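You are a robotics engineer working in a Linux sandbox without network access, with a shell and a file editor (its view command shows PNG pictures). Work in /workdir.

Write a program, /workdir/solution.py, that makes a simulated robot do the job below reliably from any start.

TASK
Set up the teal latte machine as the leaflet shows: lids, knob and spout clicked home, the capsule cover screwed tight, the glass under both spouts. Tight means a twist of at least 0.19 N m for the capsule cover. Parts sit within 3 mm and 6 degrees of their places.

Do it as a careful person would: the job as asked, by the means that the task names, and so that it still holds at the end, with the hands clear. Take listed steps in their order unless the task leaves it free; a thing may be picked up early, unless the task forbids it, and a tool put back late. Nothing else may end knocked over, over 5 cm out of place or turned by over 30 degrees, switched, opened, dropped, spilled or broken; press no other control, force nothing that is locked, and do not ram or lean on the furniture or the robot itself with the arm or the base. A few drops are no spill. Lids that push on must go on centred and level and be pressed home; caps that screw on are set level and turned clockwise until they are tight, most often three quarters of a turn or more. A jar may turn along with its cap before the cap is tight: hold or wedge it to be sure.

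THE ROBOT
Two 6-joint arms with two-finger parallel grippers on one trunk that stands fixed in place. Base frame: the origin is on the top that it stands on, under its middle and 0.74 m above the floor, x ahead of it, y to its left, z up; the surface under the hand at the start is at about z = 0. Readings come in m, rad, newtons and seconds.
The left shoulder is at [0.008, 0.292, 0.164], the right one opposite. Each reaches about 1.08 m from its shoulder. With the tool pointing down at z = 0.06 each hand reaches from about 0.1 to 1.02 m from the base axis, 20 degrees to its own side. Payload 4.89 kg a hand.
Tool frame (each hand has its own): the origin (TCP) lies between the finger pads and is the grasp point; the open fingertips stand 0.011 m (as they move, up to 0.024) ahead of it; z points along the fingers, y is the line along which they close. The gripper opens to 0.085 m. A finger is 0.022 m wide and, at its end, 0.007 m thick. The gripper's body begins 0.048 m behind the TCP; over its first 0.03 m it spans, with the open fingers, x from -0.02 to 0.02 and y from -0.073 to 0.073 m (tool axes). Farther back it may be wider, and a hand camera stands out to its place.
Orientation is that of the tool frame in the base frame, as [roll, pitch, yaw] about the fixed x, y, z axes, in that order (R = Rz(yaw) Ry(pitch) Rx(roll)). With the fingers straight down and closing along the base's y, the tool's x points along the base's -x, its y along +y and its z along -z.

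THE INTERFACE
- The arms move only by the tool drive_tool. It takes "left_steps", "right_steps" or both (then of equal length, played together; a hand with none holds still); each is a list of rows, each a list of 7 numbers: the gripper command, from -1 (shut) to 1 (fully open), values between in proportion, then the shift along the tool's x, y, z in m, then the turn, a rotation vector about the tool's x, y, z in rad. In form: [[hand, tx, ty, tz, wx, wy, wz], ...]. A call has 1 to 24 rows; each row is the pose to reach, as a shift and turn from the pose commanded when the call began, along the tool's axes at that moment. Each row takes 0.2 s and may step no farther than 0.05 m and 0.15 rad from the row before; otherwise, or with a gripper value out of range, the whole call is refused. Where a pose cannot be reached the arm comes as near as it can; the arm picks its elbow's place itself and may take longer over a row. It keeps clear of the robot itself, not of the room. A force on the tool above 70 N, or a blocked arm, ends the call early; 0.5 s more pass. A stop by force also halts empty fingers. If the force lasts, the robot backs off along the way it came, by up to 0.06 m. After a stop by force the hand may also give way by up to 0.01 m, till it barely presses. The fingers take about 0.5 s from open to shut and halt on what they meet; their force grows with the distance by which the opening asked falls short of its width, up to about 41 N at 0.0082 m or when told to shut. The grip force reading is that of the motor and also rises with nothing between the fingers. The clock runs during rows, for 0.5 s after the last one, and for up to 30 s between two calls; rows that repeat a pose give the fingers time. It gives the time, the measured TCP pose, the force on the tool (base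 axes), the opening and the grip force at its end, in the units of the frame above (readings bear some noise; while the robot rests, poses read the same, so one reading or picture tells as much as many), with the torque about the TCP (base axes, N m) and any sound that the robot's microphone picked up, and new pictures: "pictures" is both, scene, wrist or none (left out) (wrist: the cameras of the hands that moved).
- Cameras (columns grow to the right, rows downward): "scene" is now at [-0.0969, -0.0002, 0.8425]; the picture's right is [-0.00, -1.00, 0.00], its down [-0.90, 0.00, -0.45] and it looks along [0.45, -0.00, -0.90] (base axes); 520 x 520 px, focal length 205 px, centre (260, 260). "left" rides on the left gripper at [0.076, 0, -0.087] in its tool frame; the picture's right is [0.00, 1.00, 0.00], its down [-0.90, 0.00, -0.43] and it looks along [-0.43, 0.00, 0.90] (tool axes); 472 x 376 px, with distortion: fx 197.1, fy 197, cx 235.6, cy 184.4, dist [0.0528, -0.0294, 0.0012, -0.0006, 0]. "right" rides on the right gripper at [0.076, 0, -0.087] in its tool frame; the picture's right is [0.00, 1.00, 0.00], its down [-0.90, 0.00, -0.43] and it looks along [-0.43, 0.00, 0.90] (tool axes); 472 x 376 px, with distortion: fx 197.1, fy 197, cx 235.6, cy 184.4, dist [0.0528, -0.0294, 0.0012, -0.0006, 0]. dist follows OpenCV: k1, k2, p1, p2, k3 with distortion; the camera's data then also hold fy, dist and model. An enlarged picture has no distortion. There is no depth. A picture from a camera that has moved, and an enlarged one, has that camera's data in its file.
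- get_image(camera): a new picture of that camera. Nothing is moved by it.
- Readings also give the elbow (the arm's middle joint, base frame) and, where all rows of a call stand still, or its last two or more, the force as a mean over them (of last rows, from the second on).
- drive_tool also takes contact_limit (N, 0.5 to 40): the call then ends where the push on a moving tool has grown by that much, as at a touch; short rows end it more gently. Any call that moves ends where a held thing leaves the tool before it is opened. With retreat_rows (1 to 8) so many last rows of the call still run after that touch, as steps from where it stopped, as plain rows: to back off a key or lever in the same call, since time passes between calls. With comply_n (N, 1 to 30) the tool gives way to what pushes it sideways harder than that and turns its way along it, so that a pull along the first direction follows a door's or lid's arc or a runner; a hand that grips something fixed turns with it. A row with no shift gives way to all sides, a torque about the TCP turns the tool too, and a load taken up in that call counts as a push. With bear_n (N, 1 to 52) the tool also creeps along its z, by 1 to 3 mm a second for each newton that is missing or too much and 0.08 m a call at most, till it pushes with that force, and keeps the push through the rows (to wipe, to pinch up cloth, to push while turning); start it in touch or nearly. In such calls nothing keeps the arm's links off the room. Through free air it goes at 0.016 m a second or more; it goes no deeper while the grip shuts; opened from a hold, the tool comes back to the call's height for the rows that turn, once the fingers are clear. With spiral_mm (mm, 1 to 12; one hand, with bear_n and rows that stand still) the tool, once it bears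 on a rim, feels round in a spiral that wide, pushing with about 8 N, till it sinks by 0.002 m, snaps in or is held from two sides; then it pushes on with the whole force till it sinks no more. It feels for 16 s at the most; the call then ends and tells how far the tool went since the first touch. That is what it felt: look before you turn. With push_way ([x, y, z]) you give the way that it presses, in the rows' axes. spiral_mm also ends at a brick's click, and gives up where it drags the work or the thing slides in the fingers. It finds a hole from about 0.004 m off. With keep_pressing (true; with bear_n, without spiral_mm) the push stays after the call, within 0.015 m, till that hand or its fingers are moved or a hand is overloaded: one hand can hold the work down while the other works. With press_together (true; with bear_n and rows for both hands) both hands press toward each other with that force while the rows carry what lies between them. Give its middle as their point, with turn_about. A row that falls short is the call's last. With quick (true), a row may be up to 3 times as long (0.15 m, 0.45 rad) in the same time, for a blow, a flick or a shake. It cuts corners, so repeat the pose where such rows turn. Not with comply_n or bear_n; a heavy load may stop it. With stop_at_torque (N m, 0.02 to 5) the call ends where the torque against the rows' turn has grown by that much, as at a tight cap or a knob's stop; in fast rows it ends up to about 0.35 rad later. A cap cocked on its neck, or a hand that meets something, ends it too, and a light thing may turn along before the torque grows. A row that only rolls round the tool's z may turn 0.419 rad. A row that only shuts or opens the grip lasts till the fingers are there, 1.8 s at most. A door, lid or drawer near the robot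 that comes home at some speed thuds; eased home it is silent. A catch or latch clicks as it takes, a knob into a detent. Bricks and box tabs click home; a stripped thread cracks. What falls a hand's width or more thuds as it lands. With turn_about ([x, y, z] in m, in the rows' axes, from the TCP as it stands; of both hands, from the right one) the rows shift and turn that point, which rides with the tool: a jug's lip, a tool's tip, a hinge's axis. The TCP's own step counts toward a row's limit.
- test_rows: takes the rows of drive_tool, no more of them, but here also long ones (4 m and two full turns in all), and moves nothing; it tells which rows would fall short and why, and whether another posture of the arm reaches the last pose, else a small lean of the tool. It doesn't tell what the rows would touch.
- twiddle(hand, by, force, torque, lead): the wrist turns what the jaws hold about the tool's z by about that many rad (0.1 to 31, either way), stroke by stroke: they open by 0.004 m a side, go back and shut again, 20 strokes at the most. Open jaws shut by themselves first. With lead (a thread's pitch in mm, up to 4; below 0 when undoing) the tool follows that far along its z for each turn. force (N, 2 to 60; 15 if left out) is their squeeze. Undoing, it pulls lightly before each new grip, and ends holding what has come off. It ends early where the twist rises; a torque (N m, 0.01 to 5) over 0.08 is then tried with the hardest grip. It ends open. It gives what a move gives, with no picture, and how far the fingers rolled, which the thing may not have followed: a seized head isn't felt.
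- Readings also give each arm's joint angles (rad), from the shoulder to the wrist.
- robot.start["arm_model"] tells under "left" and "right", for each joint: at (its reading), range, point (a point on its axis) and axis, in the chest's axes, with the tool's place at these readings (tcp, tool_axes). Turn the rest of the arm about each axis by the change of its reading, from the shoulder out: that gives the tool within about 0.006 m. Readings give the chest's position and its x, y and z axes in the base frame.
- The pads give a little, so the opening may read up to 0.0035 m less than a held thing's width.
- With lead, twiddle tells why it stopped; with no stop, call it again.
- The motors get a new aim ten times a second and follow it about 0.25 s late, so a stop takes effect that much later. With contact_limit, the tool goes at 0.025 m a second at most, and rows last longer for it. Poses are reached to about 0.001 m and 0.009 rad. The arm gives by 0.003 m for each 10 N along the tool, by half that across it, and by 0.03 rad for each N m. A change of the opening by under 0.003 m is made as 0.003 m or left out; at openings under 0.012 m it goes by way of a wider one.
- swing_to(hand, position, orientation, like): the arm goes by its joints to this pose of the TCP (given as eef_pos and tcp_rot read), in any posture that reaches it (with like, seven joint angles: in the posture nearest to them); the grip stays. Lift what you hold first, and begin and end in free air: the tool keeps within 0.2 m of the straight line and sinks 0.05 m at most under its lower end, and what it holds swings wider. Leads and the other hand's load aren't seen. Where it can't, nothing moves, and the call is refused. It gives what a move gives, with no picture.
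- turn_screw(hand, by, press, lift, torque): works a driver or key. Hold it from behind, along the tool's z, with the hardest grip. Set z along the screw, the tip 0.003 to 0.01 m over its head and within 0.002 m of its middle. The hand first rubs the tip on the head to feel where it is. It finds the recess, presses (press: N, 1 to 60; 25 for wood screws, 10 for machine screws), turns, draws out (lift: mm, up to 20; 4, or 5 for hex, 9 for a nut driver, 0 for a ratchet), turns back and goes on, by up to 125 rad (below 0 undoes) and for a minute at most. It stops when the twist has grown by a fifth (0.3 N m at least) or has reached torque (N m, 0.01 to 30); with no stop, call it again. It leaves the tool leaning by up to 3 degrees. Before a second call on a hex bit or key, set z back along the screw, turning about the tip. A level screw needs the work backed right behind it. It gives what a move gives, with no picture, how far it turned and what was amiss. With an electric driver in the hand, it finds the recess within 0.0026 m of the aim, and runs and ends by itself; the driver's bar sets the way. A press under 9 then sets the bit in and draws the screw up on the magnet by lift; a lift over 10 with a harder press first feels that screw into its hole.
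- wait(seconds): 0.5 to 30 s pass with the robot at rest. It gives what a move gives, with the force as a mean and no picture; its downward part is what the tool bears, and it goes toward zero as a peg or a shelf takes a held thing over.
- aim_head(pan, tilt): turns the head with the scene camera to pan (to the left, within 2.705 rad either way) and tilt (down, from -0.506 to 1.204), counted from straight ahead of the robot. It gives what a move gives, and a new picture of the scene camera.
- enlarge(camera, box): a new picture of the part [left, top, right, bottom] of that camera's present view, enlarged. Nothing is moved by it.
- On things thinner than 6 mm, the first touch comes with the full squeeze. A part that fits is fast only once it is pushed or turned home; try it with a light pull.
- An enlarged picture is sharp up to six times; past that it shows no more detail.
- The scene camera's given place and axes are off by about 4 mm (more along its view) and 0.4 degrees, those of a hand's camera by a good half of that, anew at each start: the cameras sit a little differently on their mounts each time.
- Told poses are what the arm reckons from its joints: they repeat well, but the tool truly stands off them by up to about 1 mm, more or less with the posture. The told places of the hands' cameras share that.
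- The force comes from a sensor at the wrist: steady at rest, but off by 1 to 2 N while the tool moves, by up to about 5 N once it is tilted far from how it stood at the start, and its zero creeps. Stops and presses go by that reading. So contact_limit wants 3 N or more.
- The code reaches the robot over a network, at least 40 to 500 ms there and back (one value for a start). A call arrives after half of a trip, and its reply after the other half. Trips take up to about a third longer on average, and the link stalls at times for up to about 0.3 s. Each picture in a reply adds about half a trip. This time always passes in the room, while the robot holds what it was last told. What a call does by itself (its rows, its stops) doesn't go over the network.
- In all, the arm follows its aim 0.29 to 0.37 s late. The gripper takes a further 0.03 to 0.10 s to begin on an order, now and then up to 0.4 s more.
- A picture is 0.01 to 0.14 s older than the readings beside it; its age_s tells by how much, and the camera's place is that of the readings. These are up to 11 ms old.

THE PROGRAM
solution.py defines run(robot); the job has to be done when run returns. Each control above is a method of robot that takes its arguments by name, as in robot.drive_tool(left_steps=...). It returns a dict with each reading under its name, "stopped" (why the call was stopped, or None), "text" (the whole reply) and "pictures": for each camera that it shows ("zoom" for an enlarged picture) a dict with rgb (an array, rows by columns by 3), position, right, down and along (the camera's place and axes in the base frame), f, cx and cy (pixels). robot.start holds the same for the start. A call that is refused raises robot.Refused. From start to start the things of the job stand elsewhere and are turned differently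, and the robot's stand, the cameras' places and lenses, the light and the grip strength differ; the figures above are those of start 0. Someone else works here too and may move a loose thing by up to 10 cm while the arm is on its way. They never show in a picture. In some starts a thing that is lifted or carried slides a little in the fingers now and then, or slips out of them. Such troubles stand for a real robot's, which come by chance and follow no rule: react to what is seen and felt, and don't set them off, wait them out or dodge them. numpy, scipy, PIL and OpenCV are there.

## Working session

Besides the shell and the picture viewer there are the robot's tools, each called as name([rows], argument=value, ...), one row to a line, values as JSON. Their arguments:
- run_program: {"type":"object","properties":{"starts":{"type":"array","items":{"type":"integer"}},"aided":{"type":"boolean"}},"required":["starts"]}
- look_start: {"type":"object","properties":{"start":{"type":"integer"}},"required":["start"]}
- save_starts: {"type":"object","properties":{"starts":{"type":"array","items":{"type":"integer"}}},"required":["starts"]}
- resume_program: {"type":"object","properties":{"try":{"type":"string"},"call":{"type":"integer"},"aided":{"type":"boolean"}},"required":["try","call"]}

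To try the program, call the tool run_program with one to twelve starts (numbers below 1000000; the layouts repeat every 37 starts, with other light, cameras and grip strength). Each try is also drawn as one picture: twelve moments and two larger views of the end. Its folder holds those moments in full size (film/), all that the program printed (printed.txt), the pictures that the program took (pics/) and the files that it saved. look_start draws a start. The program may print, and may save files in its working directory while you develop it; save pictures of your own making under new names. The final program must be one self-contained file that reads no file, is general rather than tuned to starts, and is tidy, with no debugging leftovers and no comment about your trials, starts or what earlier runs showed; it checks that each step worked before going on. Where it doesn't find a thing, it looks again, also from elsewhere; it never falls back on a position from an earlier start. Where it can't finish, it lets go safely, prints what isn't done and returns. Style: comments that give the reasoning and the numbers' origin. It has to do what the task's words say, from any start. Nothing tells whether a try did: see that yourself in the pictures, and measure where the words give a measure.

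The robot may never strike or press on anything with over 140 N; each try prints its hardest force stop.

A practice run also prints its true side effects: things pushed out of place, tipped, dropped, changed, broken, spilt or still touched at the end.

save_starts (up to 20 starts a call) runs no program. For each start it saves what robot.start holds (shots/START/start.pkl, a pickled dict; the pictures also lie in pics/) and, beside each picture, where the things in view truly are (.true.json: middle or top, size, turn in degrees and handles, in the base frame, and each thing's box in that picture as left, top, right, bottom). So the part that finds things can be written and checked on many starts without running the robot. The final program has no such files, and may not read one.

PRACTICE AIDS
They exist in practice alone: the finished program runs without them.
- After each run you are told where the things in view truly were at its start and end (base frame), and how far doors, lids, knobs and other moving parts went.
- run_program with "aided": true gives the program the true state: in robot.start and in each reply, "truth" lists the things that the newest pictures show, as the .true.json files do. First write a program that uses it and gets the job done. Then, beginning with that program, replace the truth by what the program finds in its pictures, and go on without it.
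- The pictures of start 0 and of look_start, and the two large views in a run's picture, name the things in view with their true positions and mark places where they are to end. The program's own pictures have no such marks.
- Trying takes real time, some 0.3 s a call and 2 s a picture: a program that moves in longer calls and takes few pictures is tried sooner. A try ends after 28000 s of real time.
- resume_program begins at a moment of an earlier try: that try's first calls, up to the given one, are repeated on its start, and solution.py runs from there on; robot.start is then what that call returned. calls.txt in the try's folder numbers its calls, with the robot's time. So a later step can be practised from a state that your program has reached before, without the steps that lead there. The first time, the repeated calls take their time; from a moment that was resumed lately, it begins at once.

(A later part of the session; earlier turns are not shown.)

View /workdir/pics/m.png

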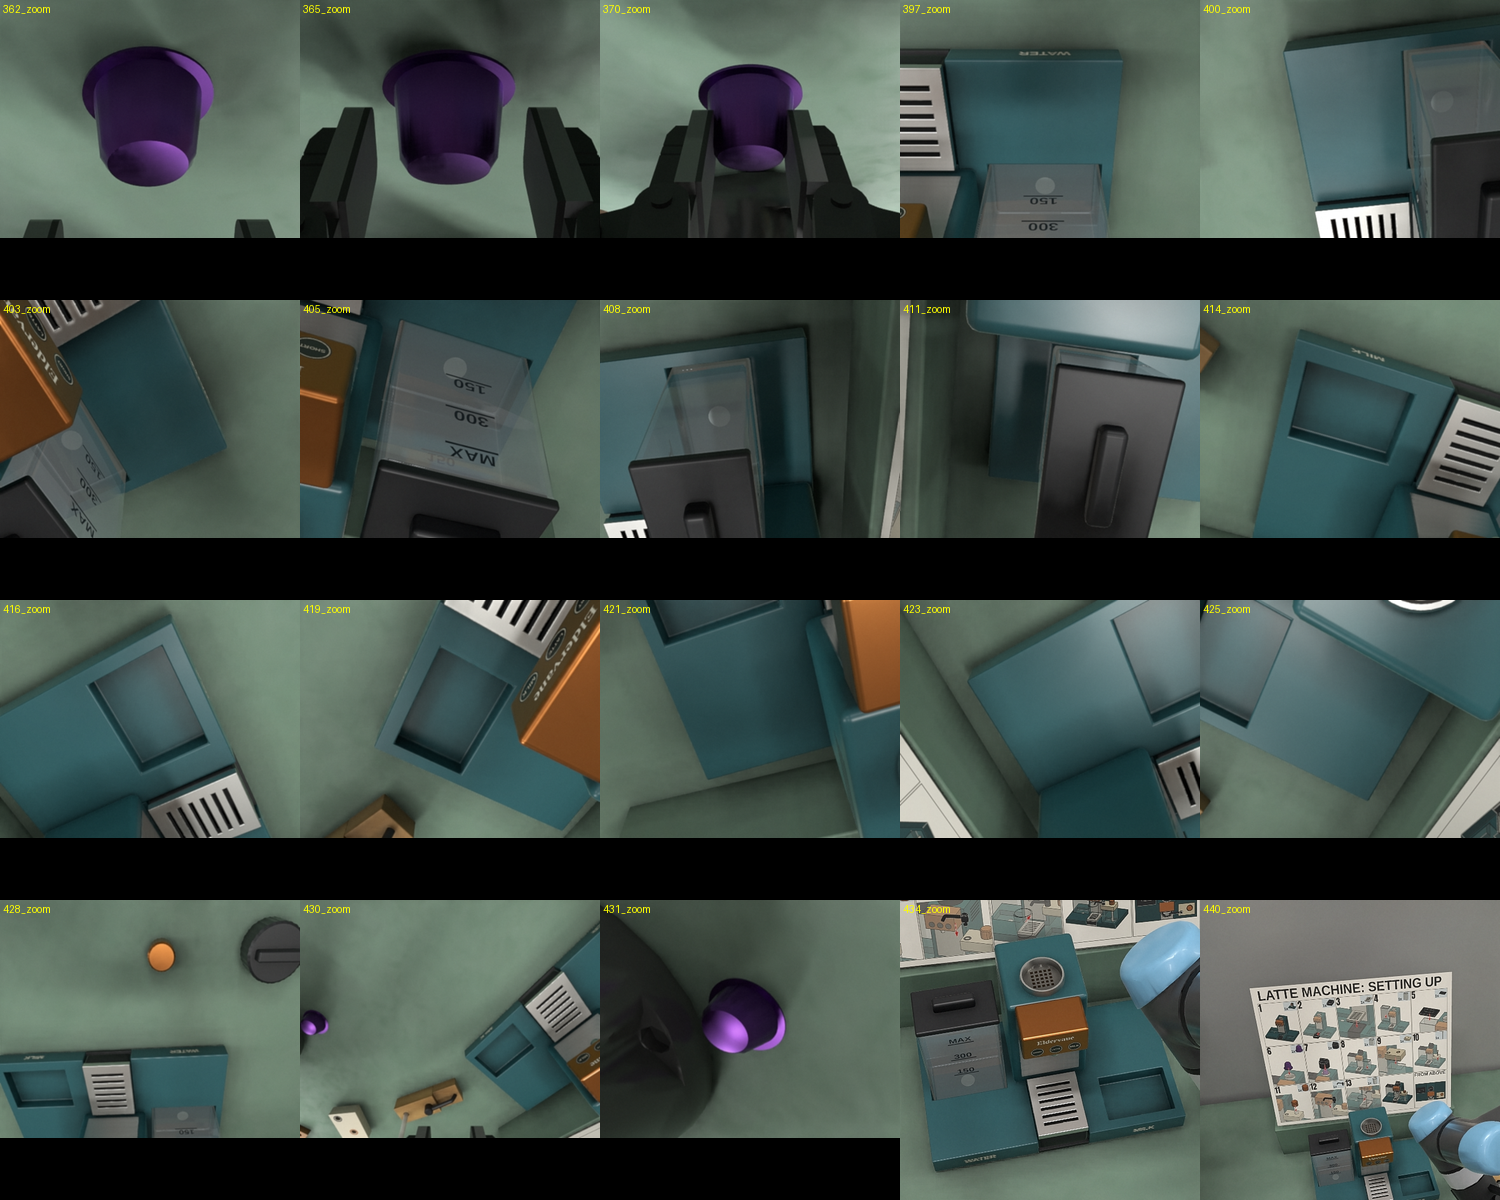

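```bash
cd /workdir && cat src/g_cell.py
```

```text
# -------------------------------------------------------------- the robot

class Trouble(Exception):
    """A step has not worked; the text tells what was seen or felt."""


class Hand(Arm):
    """An arm with its latest readings, its camera, and what it holds: (part, its pose in the tool)."""

    def __init__(self, side, start):
        super().__init__(start['arm_model'][side]['point'][0])
        self.side = side
        self.opening = .085
        self.load = None
        self.read(start)
        self.camera = Camera(start['pictures'][side], self.pose)

    def read(self, reply):
        self.pose = shift(*reply[self.side + '_eef_pos'])
        self.pose[:3, :3] = Rotation.from_euler('xyz', reply[self.side + '_tcp_rot']).as_matrix()
        self.joints = np.delete(reply[self.side + '_joint angles'], 2)
        self.width = float(np.clip(reply[self.side + '_gripper_width'], 0, .085))
        self.force = np.array(reply[self.side + '_contact_force'], float)

    @property
    def load_pose(self):
        return self.pose @ self.load[1]

    @property
    def pads_yaw(self):
        """The heading of the pads' faces, across the line along which they close."""
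        return math.atan2(-self.pose[0, 1], self.pose[1, 1])

    def carrying_to(self, pose):
        """The tool pose that brings the load to this pose."""
        return pose @ inv(self.load[1])


class Camera:
    """A camera's lens and whole picture, and how it rides on its carrier: as told, and the correction to that."""

    def __init__(self, picture, carrier):
        self.whole = {key: picture[key] for key in ('rgb', 'f', 'cx', 'cy')}
        told = shift(*picture['position'])
        told[:3, :3] = Rotation.from_matrix(np.transpose([picture[k] for k in ('right', 'down', 'along')])).as_matrix()
        self.on_carrier = inv(carrier) @ told
        self.mount = np.zeros(6)


def eased(length):
    """Stops from 0 to 1 along a way that is this many full steps long, slower at both ends.

    The last stop comes twice: the arm lags by a third of a second, and readings are wanted at rest.
    """
    speeds = [min(1., .35 * (k + 1)) for k in range(int(length / 2) + 3)]
    count = next(n for n in range(1, len(speeds) + 1) if 2 * sum(speeds[:n]) >= length)
    steps = np.array(speeds[:count] + speeds[count - 1::-1] + [0])
    return np.cumsum(steps) / steps.sum()


class Cell:
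    """The robot, and where the things are thought to be."""

    def __init__(self, robot):
        self.robot = robot
        self.hands = [Hand('left', robot.start), Hand('right', robot.start)]
        self.scene = Camera(robot.start['pictures']['scene'], np.eye(4))
        self.places = {BENCH: np.eye(4), MAST: np.eye(4)}
        self.seated = []
        # The parts that have fallen at some time, and so may lie in any attitude.
        self.dropped = set()
        # (thing, pose) for where a missing thing may be: still to be looked at, and looked at in vain.
        self.hunches, self.tried = [], []
        # Where to search first. The arms' feet hide most from the scene camera.
        self.trail = [hand.base * hand.mirror for hand in self.hands]
        self.last_seen = {}
        # Whether the part in work has clicked home or has been screwed tight.
        self.fast = False
        # Whether the machine has had a jolt since the parts that lie loose on it were last seen.
        self.shaken = False
        # After one hard stop, every move is made slowly and ends at a touch.
        self.wary = False

    def call(self, control, **arguments):
        try:
            reply = getattr(self.robot, control)(**arguments)
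        except self.robot.Refused as refusal:
            raise Trouble(f'{control} was refused: {refusal}') from refusal
        for hand in self.hands:
            if hand.side + '_eef_pos' in reply:
                hand.read(reply)
        self.fast |= 'snap' in reply['text']
        self.wary |= 'passed its limit' in str(reply['stopped'])
        for hand in self.hands:
            stop = str(hand.side + '_steps' in arguments and reply['stopped'])
            hand.margin += .012 * ('on something' in stop)
            # Shut on a load, the fingers stand some 8 mm wider than they are asked to.
            if hand.load and ('left the tool' in stop or hand.width < hand.opening + MM):
                part, pose, hand.load = hand.load[0], hand.load_pose, None
                # It has fallen into its seat, if it was over that, or else onto the bench.
                seat = self.places[part.host] @ part.seat if part.host in self.places else np.eye(4)
                over = norm(seat[:2, 3] - pose[:2, 3]) < .03
                self.dropped.add(part)
                self.lose(part, standing(*pose[:2, 3], yaw_of(pose), over * seat[2, 3]))
                raise Trouble(f'the {part.name} has slipped out of the fingers')
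        return reply

    def other(self, hand):
        return self.hands[hand is self.hands[0]]

    def unfitted(self):
        return [part for part in PARTS if part not in self.seated]

    def missing(self):
        held = [hand.load[0] for hand in self.hands if hand.load]
        return [thing for thing in (MACHINE, BLOCK, *PARTS) if thing not in (*self.places, *self.seated, *held)]

    def attitudes(self, things):
        """(thing, rest, span of headings) for each way in which these things may stand or lie.

        Much looks nearly the same turned by half, so each half turn counts as a way of its own.
        """
        return [(thing, rest, (start, min(start + math.pi, last))) for thing in things
                for rest, (first, last) in thing.rests + thing.falls * (thing in self.dropped)
                for start in np.arange(first, max(last, first + DEG), math.pi)]

    def lose(self, thing, pose):
        """Give up a thing's place, with those of the parts on it, and search from this pose on."""
        stuck = [part for part in IN_BLOCK if part not in self.seated]
        for lost in (thing, *{MACHINE: self.seated, BLOCK: stuck}.get(thing, ())):
            self.places.pop(lost, None)
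        self.hunches.append((thing, pose))
        self.trail = [pose[:3, 3]]
        self.last_seen[thing] = pose

    def open_hunches(self):
        """The hunches that are still worth a look; the block's holes count among them."""
        holes = [(part, self.places[BLOCK] @ hole) for part, hole in IN_BLOCK.items() if BLOCK in self.places]
        return [(thing, pose) for thing, pose in holes + self.hunches
                if thing in self.missing() and vacant(thing, pose, self.places)
                and not any(other is thing and alike(thing, pose, there) for other, there in self.tried)]

    def with_seated(self, places):
        """Add to these places those of the parts that sit on the machine."""
        for part in self.seated:
            if part.host in places:
                places.setdefault(part, places[part.host] @ part.seat)
        return places

    def space(self, hand, beside=True):
        """The hand's room among all that is known or suspected, with the other arm beside it or not."""
        places = self.with_seated({**dict(self.open_hunches()[::-1]), **self.places})
        return Space(hand, places, self.other(hand), self.other(hand).joints if beside else None)

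    def drive(self, hand, poses, **options):
        """Play these tool poses as rows. Gives the last reply, at the first stop at the latest."""
        origin = hand.pose
        for first in range(0, len(poses), 24):
            steps = [inv(origin) @ pose for pose in poses[first:first + 24]]
            rows = [[hand.opening / .0425 - 1, *map(float, step[:3, 3]), *map(float, rotvec(step))] for step in steps]
            reply = self.call('drive_tool', **{hand.side + '_steps': rows}, **options)
            if reply['stopped']:
                break
            origin = origin @ steps[-1]
        return reply

    def line(self, hand, goal, step=.02, **options):
        """Go straight to the goal, by at most this step (m) a row."""
        way = inv(hand.pose) @ goal
        length = max(norm(way[:3, 3]) / step, norm(rotvec(way)) / .1)
        return self.drive(hand, [between(hand.pose, goal, share) for share in eased(length)], **options)

    def go(self, hand, goal, step=.02, **options):
        """Go straight to the goal, where nothing should be in the way."""
        self.arrive(hand, goal, self.line(hand, goal, step, **(self.guard() | options)))

    def guard(self):
        """15 N is well above what the wrist's sensor is off by in a tilted, moving hand."""
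        return dict(contact_limit=15) if self.wary else {}

    def arrive(self, hand, goal, reply):
        if reply['stopped']:
            raise Trouble(f'the {hand.side} hand was {reply["stopped"].split(";")[0]}')
        if norm(hand.pose[:3, 3] - goal[:3, 3]) > .01:
            raise Trouble(f'the {hand.side} hand fell short of its goal')

    def settle(self, hand, goal, point=(0, 0, 0), within=.2 * MM):
        """Work off what the joints' play leaves between the goal and this point of the tool."""
        for _ in range(4):
            if norm((apply(goal, point) - apply(hand.pose, point))[:2]) < within:
                break
            self.go(hand, goal)

    def jaws(self, hand, opening):
        hand.opening = float(np.clip(opening, 0, .085))
        self.drive(hand, [hand.pose] * 2)

    def route(self, hand, joints, patience=200):
        """While a thing's place isn't known, the hand keeps above the tallest."""
        return self.space(hand).route(hand.joints, joints, hand.width, hand.load, .25 * bool(self.missing()), patience)

    def gets_to(self, hand, postures):
        """Go to the first of these postures to which there is a free way, and tell whether there was one."""
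        for joints in postures:
            if np.abs(joints - hand.joints).max() < .01:
                return True
            if (way := self.route(hand, joints)) is not None:
                self.follow(hand, way, self.guard())
                return True
        return False

    def travel(self, hand, goal, feeling=0.):
        """Go to this tool pose by a way that is clear of everything. The planner has found one before, by chance.

        Within the distance 'feeling' of the goal the hand goes slowly and stops at a touch.
        """
        way = self.route(hand, hand.solve(goal)[0], 1000)
        if way is None:
            raise Trouble(f'no free way for the {hand.side} hand')
        points = hand.links(way)[0][:, :3, 3]
        near = np.argmax(np.linalg.norm(points - points[-1], axis=1) < feeling) if feeling else len(way)
        for stretch, guard in ((way[:near + 1], self.guard()), (way[near:], dict(contact_limit=8))):
            if len(stretch) > 1:
                self.follow(hand, stretch, guard)

    def follow(self, hand, way, guard):
        poses = hand.links(way)[0]
        # Rows may step 0.05 m and 0.15 rad; a load is carried more gently.
        lengths = [max(norm(b[:3, 3] - a[:3, 3]) / (.03 if hand.load else .04), norm(rotvec(inv(a) @ b)) / .125)
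                   for a, b in zip(poses, poses[1:])]
        along = np.r_[0, np.cumsum(lengths)]
        stops = eased(along[-1]) * along[-1]
        rows = hand.links(np.transpose([np.interp(stops, along, q) for q in way.T]))[0]
        self.arrive(hand, poses[-1], self.drive(hand, rows, **guard))

    def outlook(self, hand, joints=None, picture=None):
        """What this hand's camera (None: the scene camera) has in sight, as the arm stands or with these joints.

        Without a picture it serves to work out what would show.
        """
        camera, carrier, shapes, balls = hand.camera if hand else self.scene, np.eye(4), [], []
        for each in self.hands:
            supposed = each is hand and joints is not None
            poses, links = each.links(joints if supposed else each.joints)
            pose = poses[0] if supposed else each.pose
            carrier = pose if each is hand else carrier
            balls.append(np.c_[links[0], each.RADII])
            shapes.append((hand_shape(round(each.width, 3)), pose))
            if each.load:
                shapes.append((each.load[0].shape, pose @ each.load[1]))
        return View(picture or camera.whole, carrier @ camera.on_carrier, camera.mount,
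                    self.places, shapes, np.vstack(balls))

    def look(self, hand, points, margin=.012):
        """A picture by this hand's camera (None: the scene camera), enlarged to these points and a margin (m)."""
        view = self.outlook(hand)
        in_camera = apply(inv(view.pose), points)
        pixels, pad = view.pixels(in_camera), margin * view.f / max(in_camera[:, 2].min(), .05)
        low, high = np.clip(pixels.min(0) - pad, 0, view.size), np.clip(pixels.max(0) + pad, 0, view.size)
        # Enlarging by more than six shows no more detail.
        span = view.size * np.clip(((high - low) / view.size).max(), 1 / 6, 1)
        corner = np.clip((low + high - span) / 2, 0, view.size - span)
        box = [int(round(edge)) for edge in (*corner, *(corner + span))]
        reply = self.call('enlarge', camera=hand.side if hand else 'scene', box=box)
        return self.outlook(hand, picture=reply['pictures']['zoom'])
```

```bash
cd /workdir && cat src/i_look.py
```

```text
# -------------------------------------------------------------- surveying

# A square of the bench, to be searched in one picture, and the places of such squares.
PATCH = Thing('patch', Shape().mark(110, 110, 0, 10).mark(55, 55, 0, 10))
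PATCHES = [shift(x, y) for x in (.1, .3, .5) for y in (-.42, -.22, -.02, .18, .36, .54)]
# From this merit on, a guess is worth a close look.
HUNCH = .33


class Surveyor(Planner):
    """Finds the things: the scene camera gives hunches, which a hand's camera confirms."""

    def __init__(self, robot):
        super().__init__(robot)
        self.ready = False
        self.unfound = set()
        # Where a fallen part has been looked for from several sides.
        self.dug = []

    def idle(self, hand, rests):
        """Bring an arm into one of these rests; if need be, the other arm makes way first."""
        other = self.other(hand)
        for aside in [other.joints, *self.rests(other)[:5]]:
            if self.gets_to(other, [aside]) and self.gets_to(hand, rests):
                return
        raise Trouble(f'no free way for the {hand.side} hand')

    def retire(self, *hands):
        for hand in hands:
            self.idle(hand, self.rests(hand)[:6])

    # --- looking

    def middle_view(self):
        """The scene camera's view of the middle of the bench, up to the leaflet's height."""
        return self.look(None, [(x, y, z) for x, z in ((.2, 0), (.72, .38)) for y in (-.3, .32)], 0)

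    def tiles(self):
        """The scene camera's view of the whole bench, in six pictures that overlap."""
        return [self.look(None, [(x + a, y + b, 0) for a in (-.17, .17) for b in (-.19, .19)], 0)
                for x in (.15, .45) for y in (-.34, .02, .38)]

    def glance(self, thing, pose, hands, margin):
        """A picture of a thing by the first of these cameras that has it in sight as it stands; or None."""
        for hand in hands:
            view = self.outlook(hand)
            sight = view.pose[:3, 3] - pose[:3, 3]
            # At six times, a hand's camera has 1.8 pixels to the millimetre at 0.65 m.
            near = hand is None or norm(sight) < min(.65, 1.5 * sight[2])
            if near and visible(view, thing.shape, pose) > (.6 if thing in (MACHINE, LEAFLET) else .9):
                return self.look(hand, apply(pose, thing.shape.hull), margin)
        return None

    def eye_at(self, hand, point, distance, heading, slant):
        """The tool pose from which the hand's camera looks at this point, this far off the vertical.

        The point is put 15 degrees above the picture's middle, where the fingers don't hide it.
        """
        sight = unit(hand.camera.on_carrier[:3, :3] @ (0, -math.tan(15 * DEG), 1))
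        tool = turn(z=heading) @ turn(y=math.pi - slant + math.asin(-sight[0]))
        return shift(*point) @ tool @ shift(*-(hand.camera.on_carrier[:3, 3] + distance * sight))

    def go_and_see(self, hand, thing, pose, margin, headings=np.arange(8) * 45 * DEG, distance=.38):
        """A picture of a thing from the place that shows most of it for the least way; or None."""
        self.retire(self.other(hand))
        points = apply(pose, thing.shape.hull)
        # Seen from 24 degrees off the vertical, both the top and the sides of a thing show well.
        slants, headings = np.transpose(list(itertools.product(np.array([24, 12, 36]) * DEG, headings)))
        joints = hand.solve([self.eye_at(hand, (points.min(0) + points.max(0)) / 2, distance, heading, slant)
                             for slant, heading in zip(slants, headings)])
        free = self.space(hand).gaps(joints, hand.width, hand.load) > .025
        ways = np.abs(joints - hand.joints) @ (1, 1, 1, .5, .5, .3) + 4 * np.abs(slants - 24 * DEG)
        merits = {k: visible(self.outlook(hand, joints[k]), thing.shape, pose) - .02 * ways[k]
                  for k in np.flatnonzero(free)}
        best = [joints[k] for k in sorted(merits, key=merits.get, reverse=True)[:3] if merits[k] > .2]
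        return self.look(hand, points, margin) if self.gets_to(hand, best) else None

    def handiest(self, pose):
        """The hands, a free and near one first."""
        return sorted(self.hands, key=lambda hand: (bool(hand.load), norm(hand.base * hand.mirror - pose[:3, 3])))

    def look_round(self, hand, thing, pose, margin):
        """Pictures of a thing from three sides, the machine's front among them, as far as the hand gets there."""
        headings = yaw_of(self.places[MACHINE]) + (90 - hand.mirror[1] * np.array([0, -80, 80])) * DEG
        return list(filter(None, (self.go_and_see(hand, thing, pose, margin, heading + np.array([0, -.3, .3]), .33)
                                  for heading in headings)))

    def close_look(self, thing, pose, margin, closer=False):
        """A picture of a thing by a hand's camera; or None."""
        hands = self.handiest(pose)
        views = (self.go_and_see(hand, thing, pose, margin, distance=.28 if closer else .38) for hand in hands)
        return not closer and self.glance(thing, pose, hands, margin) or next(filter(None, views), None)

    # --- the cameras' mounts

    def calibrate(self, hand):
        """Find how the hand's camera really sits, from views of the machine from three sides."""
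        machine = self.places[MACHINE]
        views = self.look_round(hand, MACHINE, machine, .02)
        if len(views) < 2:
            raise Trouble(f'the {hand.side} hand finds no way round the machine')
        spread = np.r_[(10, 10, .3, .03, .03, 1) * MM_DEG, (3.5, 3.5, 3.5, .25, .25, .25) * MM_DEG]
        # The machine may be 20 mm off and the camera 10 mm, as far as from one edge to the next. Each picture
        # by itself shows the sum of both errors; the camera's share turns with the hand, which tells them apart.
        shares, sums, starts = [], [], [np.zeros(12)]
        for view in views:
            found, _ = seek(view, MACHINE.shape, machine, (GUESSED, spread[:6]), machine, 0)
            shares.append(np.c_[(inv(view.told) @ machine)[:2, :2], -np.eye(2)])
            sums.append((inv(view.pose) @ found - inv(view.told) @ machine)[:2, 3])
            starts.append(np.r_[(inv(machine) @ found)[:3, 3], np.zeros(9)])
        for some in (views, *itertools.combinations(views, 2)):
            share, total = (np.concatenate([rows[views.index(view)] for view in some]) for rows in (shares, sums))
            starts.append(np.eye(12)[:, [0, 1, 6, 7]] @ np.linalg.lstsq(share, total, rcond=None)[0])
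        terms = [(view, MACHINE.shape, lambda x, view=view: inv(view.told @ nudge(x[6:])) @ machine @ nudge(x[:6]))
                 for view in views]
        x, met = max((fit(terms, spread, (7, 5, 3, 2, 1.2, .8, .8), start) for start in starts),
                     key=lambda result: result[1])
        if met < SEEN:
            raise Trouble(f'the {hand.side} camera does not show the machine where it was found')
        hand.camera.mount[:] = x[6:]
        self.places[MACHINE] = machine @ nudge(x[:6])

    def get_bearings(self):
        """Find the machine and the leaflet, and by the machine how the three cameras sit."""
        for thing in (MACHINE, LEAFLET, ROOM):
            self.places.pop(thing, None)
        views = [self.middle_view()]
        for hand in (*self.hands, None):
            for worth, thing, pose in candidates(self.attitudes([MACHINE, LEAFLET]), views):
                if worth > FOUND and vacant(thing, pose, self.places):
                    self.places.setdefault(thing, pose)
            if MACHINE in self.places and LEAFLET in self.places:
                break
            if hand is None:
                raise Trouble('the machine and its leaflet are not both in sight')
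            self.retire(hand)
            views = [self.middle_view(), self.look(hand, [(.2, -.5, 0), (.2, .5, 0), (.7, 0, .4)], 0)]
        self.places[ROOM] = self.places[LEAFLET] = find_leaflet(views[0], self.places[LEAFLET])
        # The hunches keep the shoulders off the tall things while the hands go round the machine.
        self.hunches = []
        self.suspect(self.tiles())
        guessed = self.places[MACHINE]
        for hand in self.hands:
            self.calibrate(hand)
        self.retire(*self.hands)
        view, machine = self.middle_view(), self.places[MACHINE]
        # The scene camera's error shifts all things about alike.
        error = shift(*machine[:3, 3] - guessed[:3, 3])
        self.hunches = [(thing, error @ pose) for thing, pose in self.hunches]
        start = np.r_[(inv(view.told) @ error @ view.pose)[:3, 3], view.mount[3:]]
        terms = [(view, MACHINE.shape, lambda x: inv(view.told @ nudge(x)) @ machine)]
        # The base has edges only 4 mm apart, so the fit is also begun a little to each side.
        spread = (4, 4, 6, .4, .4, .4) * MM_DEG
        mount, met = max((fit(terms, spread, (5, 5, 3, 2, 1.2, 1), start + side * step)
                          for step in np.diag(spread)[:3] for side in (-1, 0, 1)), key=lambda result: result[1])
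        if met < SEEN:
            raise Trouble('the scene camera does not show the machine where the hands saw it')
        self.scene.mount[:] = mount
        # The room goes by the first picture, now with the camera's true pose: the leaflet may have been moved since.
        self.places[ROOM] = self.places[LEAFLET] = find_leaflet(views[0], error @ self.places[LEAFLET])
        self.ready = True

    # --- keeping track

    def suspect(self, views):
        self.hunches += [(thing, pose) for worth, thing, pose in candidates(self.attitudes(self.missing()), views)
                         if worth > HUNCH]

    def review(self):
        """Someone else works here too: see that what stands loose, and is in sight, has stayed where it was."""
        for thing, pose in without(self.places, BENCH, MAST, LEAFLET, ROOM).items():
            view = on_bench(thing, pose) and self.glance(thing, pose, [*self.hands, None], .015)
            if view:
                found, met, _ = judge([view], thing, pose)
                if met < .4 or norm(found[:3, 3] - pose[:3, 3]) > 5 * MM:
                    self.lose(thing, pose)
        if view := self.glance(LEAFLET, self.places[LEAFLET], [None], .1):
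            self.places[LEAFLET] = find_leaflet(view, self.places[LEAFLET])

    def follow_hunches(self):
        """Take a close look at each hunch, a closer one where that leaves a doubt, and keep what they show."""
        while hunches := self.open_hunches():
            hunch = thing, pose = hunches[0]
            for closer in (False, True):
                worth, view = 0, self.close_look(*hunch, .04, closer)
                if view:
                    view.places = without(self.with_seated({**self.places, hunch[0]: hunch[1]}), hunch[0])
                    worth, thing, pose = identify(view, self.attitudes(self.missing()), hunch)
                aside = norm((middle_of(thing, pose) - middle_of(*hunch))[:2, 3]) > .015
                if aside or not HUNCH < worth <= FOUND:
                    break
            self.tried.append(hunch)
            # A part that has fallen next to something and fits none of its attitudes well may be held up by it.
            if thing in self.dropped and worth < .55 and self.dig_out(thing, pose if worth > HUNCH else hunch[1]):
                continue
            # Far from the picture's middle, only a very good fit is taken without a second look.
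            if worth > (.7 if aside else self.convincing(thing, pose)):
                self.places[thing] = pose
                self.with_seated(self.places)
            elif aside and worth > HUNCH:
                self.hunches.insert(0, (thing, pose))

    def convincing(self, thing, pose, heaped=False):
        """The merit from which a fit is believed.

        With many attitudes to choose from, a fallen thing fits much else by up to 0.6. So until a whole search has
        failed, more is asked of it where it is heaped, or farther from where it fell than things slide or roll.
        """
        if thing not in self.dropped or self.failures[thing]:
            return FOUND
        far = norm((pose - self.last_seen[thing])[:2, 3]) > .25
        return .62 if far else .56 if heaped else FOUND

    def dig_out(self, part, pose):
        """Look from several sides for a part that may lean or lie on something here. Tells whether it was found."""
        middle, others = middle_of(part, pose)[:3, 3], self.with_seated(without(self.places, BENCH))
        if (part not in PARTS or MACHINE not in others or clearance(apply(pose, part.shape.hull), others).min() > .03
                or any(norm(middle - spot) < .035 for spot in self.dug)):
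            return False
        self.dug.append(middle)
        views = []
        for hand in self.handiest(pose):
            views += self.look_round(hand, part, pose, .06) if len(views) < 2 else []
        for view in views:
            view.places = others
        worth, pose = rummage(views, part, pose) if len(views) > 1 else (0, pose)
        if worth > self.convincing(part, pose, heaped=True):
            self.places[part] = pose
        return part in self.places

    def survey(self, part):
        """Know where everything is. What has been searched for in vain is searched for again when its turn comes."""
        if not self.ready:
            self.get_bearings()
        self.review()
        self.follow_hunches()
        sought = set(self.missing()) - self.unfound | {MACHINE, part}
        patches = sorted(PATCHES, key=lambda patch: min(norm(patch[:3, 3] - point) for point in self.trail))
        for patch in [None] + patches:
            if not sought & set(self.missing()):
                break
            if patch is None:
                self.retire(*[hand for hand in self.hands if not hand.load])
            self.suspect([self.middle_view(), *self.tiles()] if patch is None
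                         else list(filter(None, [self.close_look(PATCH, patch, .03)])))
            self.follow_hunches()
            # What lies on the machine's base doesn't stand out in the pictures of the bench.
            for x, y in itertools.product((-.095, .095), (-.045, .045)) if patch is None else ():
                if part in self.dropped and part in self.missing() and MACHINE in self.places:
                    self.dig_out(part, self.places[MACHINE] @ shift(x, y, .028))
        self.hunches, self.tried, self.dug, self.unfound = [], [], [], set(self.missing())
        for thing in {MACHINE, part} & self.unfound:
            # Next time it is also looked for lying down.
            self.dropped.add(thing)
            self.failures[thing] += 1
            raise Trouble(f'the {thing.name} is nowhere to be seen')
```

```bash
cd /workdir && cat runs/036_start24/printed.txt && sed -n 340,420p runs/036_start24/calls.txt
```

```text
Trouble: the drip grid has slipped out of the fingers.
Trouble: the drip grid does not show where it was.
Trouble: the capsule has slipped out of the fingers.
Trouble: the capsule has slipped out of the fingers.
Trouble: the right hand fell short of its goal.
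Trouble: the right hand fell short of its goal.
Trouble: the right hand fell short of its goal.
Trouble: the right hand fell short of its goal.
Trouble: the right hand fell short of its goal.
Trouble: the right hand fell short of its goal.
Trouble: the right hand fell short of its goal.
Trouble: the right hand fell short of its goal.
Trouble: the right hand fell short of its goal.
Trouble: the right hand fell short of its goal.
Trouble: the right hand fell short of its goal.
Giving up: the capsule could not be fitted.
Not fitted: capsule, capsule cover, milk container, frothing lid, suction tube, froth knob, milk spout, glass.
340 513.0 s enlarge
341 520.2 s drive_tool
342 522.8 s drive_tool
343 522.8 s enlarge
344 523.0 s enlarge
345 523.2 s enlarge
346 523.3 s enlarge
347 523.5 s enlarge
348 523.6 s enlarge
349 523.8 s enlarge
350 523.9 s enlarge
351 529.7 s drive_tool
352 529.7 s enlarge
353 529.8 s enlarge
354 529.9 s enlarge
355 530.0 s enlarge
356 530.1 s enlarge
357 530.2 s enlarge
358 530.3 s enlarge
359 534.8 s drive_tool
360 534.8 s enlarge
361 539.0 s drive_tool
362 539.1 s enlarge
363 544.7 s drive_tool
364 546.0 s drive_tool
365 546.1 s enlarge
366 558.1 s drive_tool
367 558.2 s enlarge
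368 563.2 s drive_tool
369 563.2 s enlarge
370 568.9 s drive_tool
371 571.0 s drive_tool
372 571.0 s enlarge
373 584.8 s drive_tool
374 587.4 s drive_tool
375 587.4 s enlarge
376 590.4 s drive_tool
377 590.4 s enlarge
378 595.5 s drive_tool
379 595.5 s enlarge
380 608.6 s drive_tool
381 608.6 s enlarge
382 612.5 s drive_tool
383 612.6 s enlarge
384 617.6 s drive_tool
385 617.7 s enlarge
386 631.0 s drive_tool
387 631.1 s enlarge
388 634.2 s drive_tool
389 634.2 s enlarge
390 634.5 s enlarge
391 640.7 s drive_tool
392 644.6 s drive_tool
393 644.7 s enlarge
394 644.9 s enlarge
395 645.1 s enlarge
396 645.3 s enlarge
397 645.4 s enlarge
398 645.6 s enlarge
399 645.7 s enlarge
400 654.5 s drive_tool
401 655.4 s drive_tool
402 659.3 s drive_tool
403 659.3 s enlarge
404 659.6 s enlarge
405 659.7 s enlarge
406 659.9 s enlarge
407 660.1 s enlarge
408 660.2 s enlarge
409 660.4 s enlarge
410 668.6 s drive_tool
411 672.5 s drive_tool
412 672.5 s enlarge
413 672.8 s enlarge
414 672.9 s enlarge
415 673.1 s enlarge
416 673.2 s enlarge
417 673.4 s enlarge
418 673.6 s enlarge
419 681.4 s drive_tool
420 682.3 s drive_tool
```

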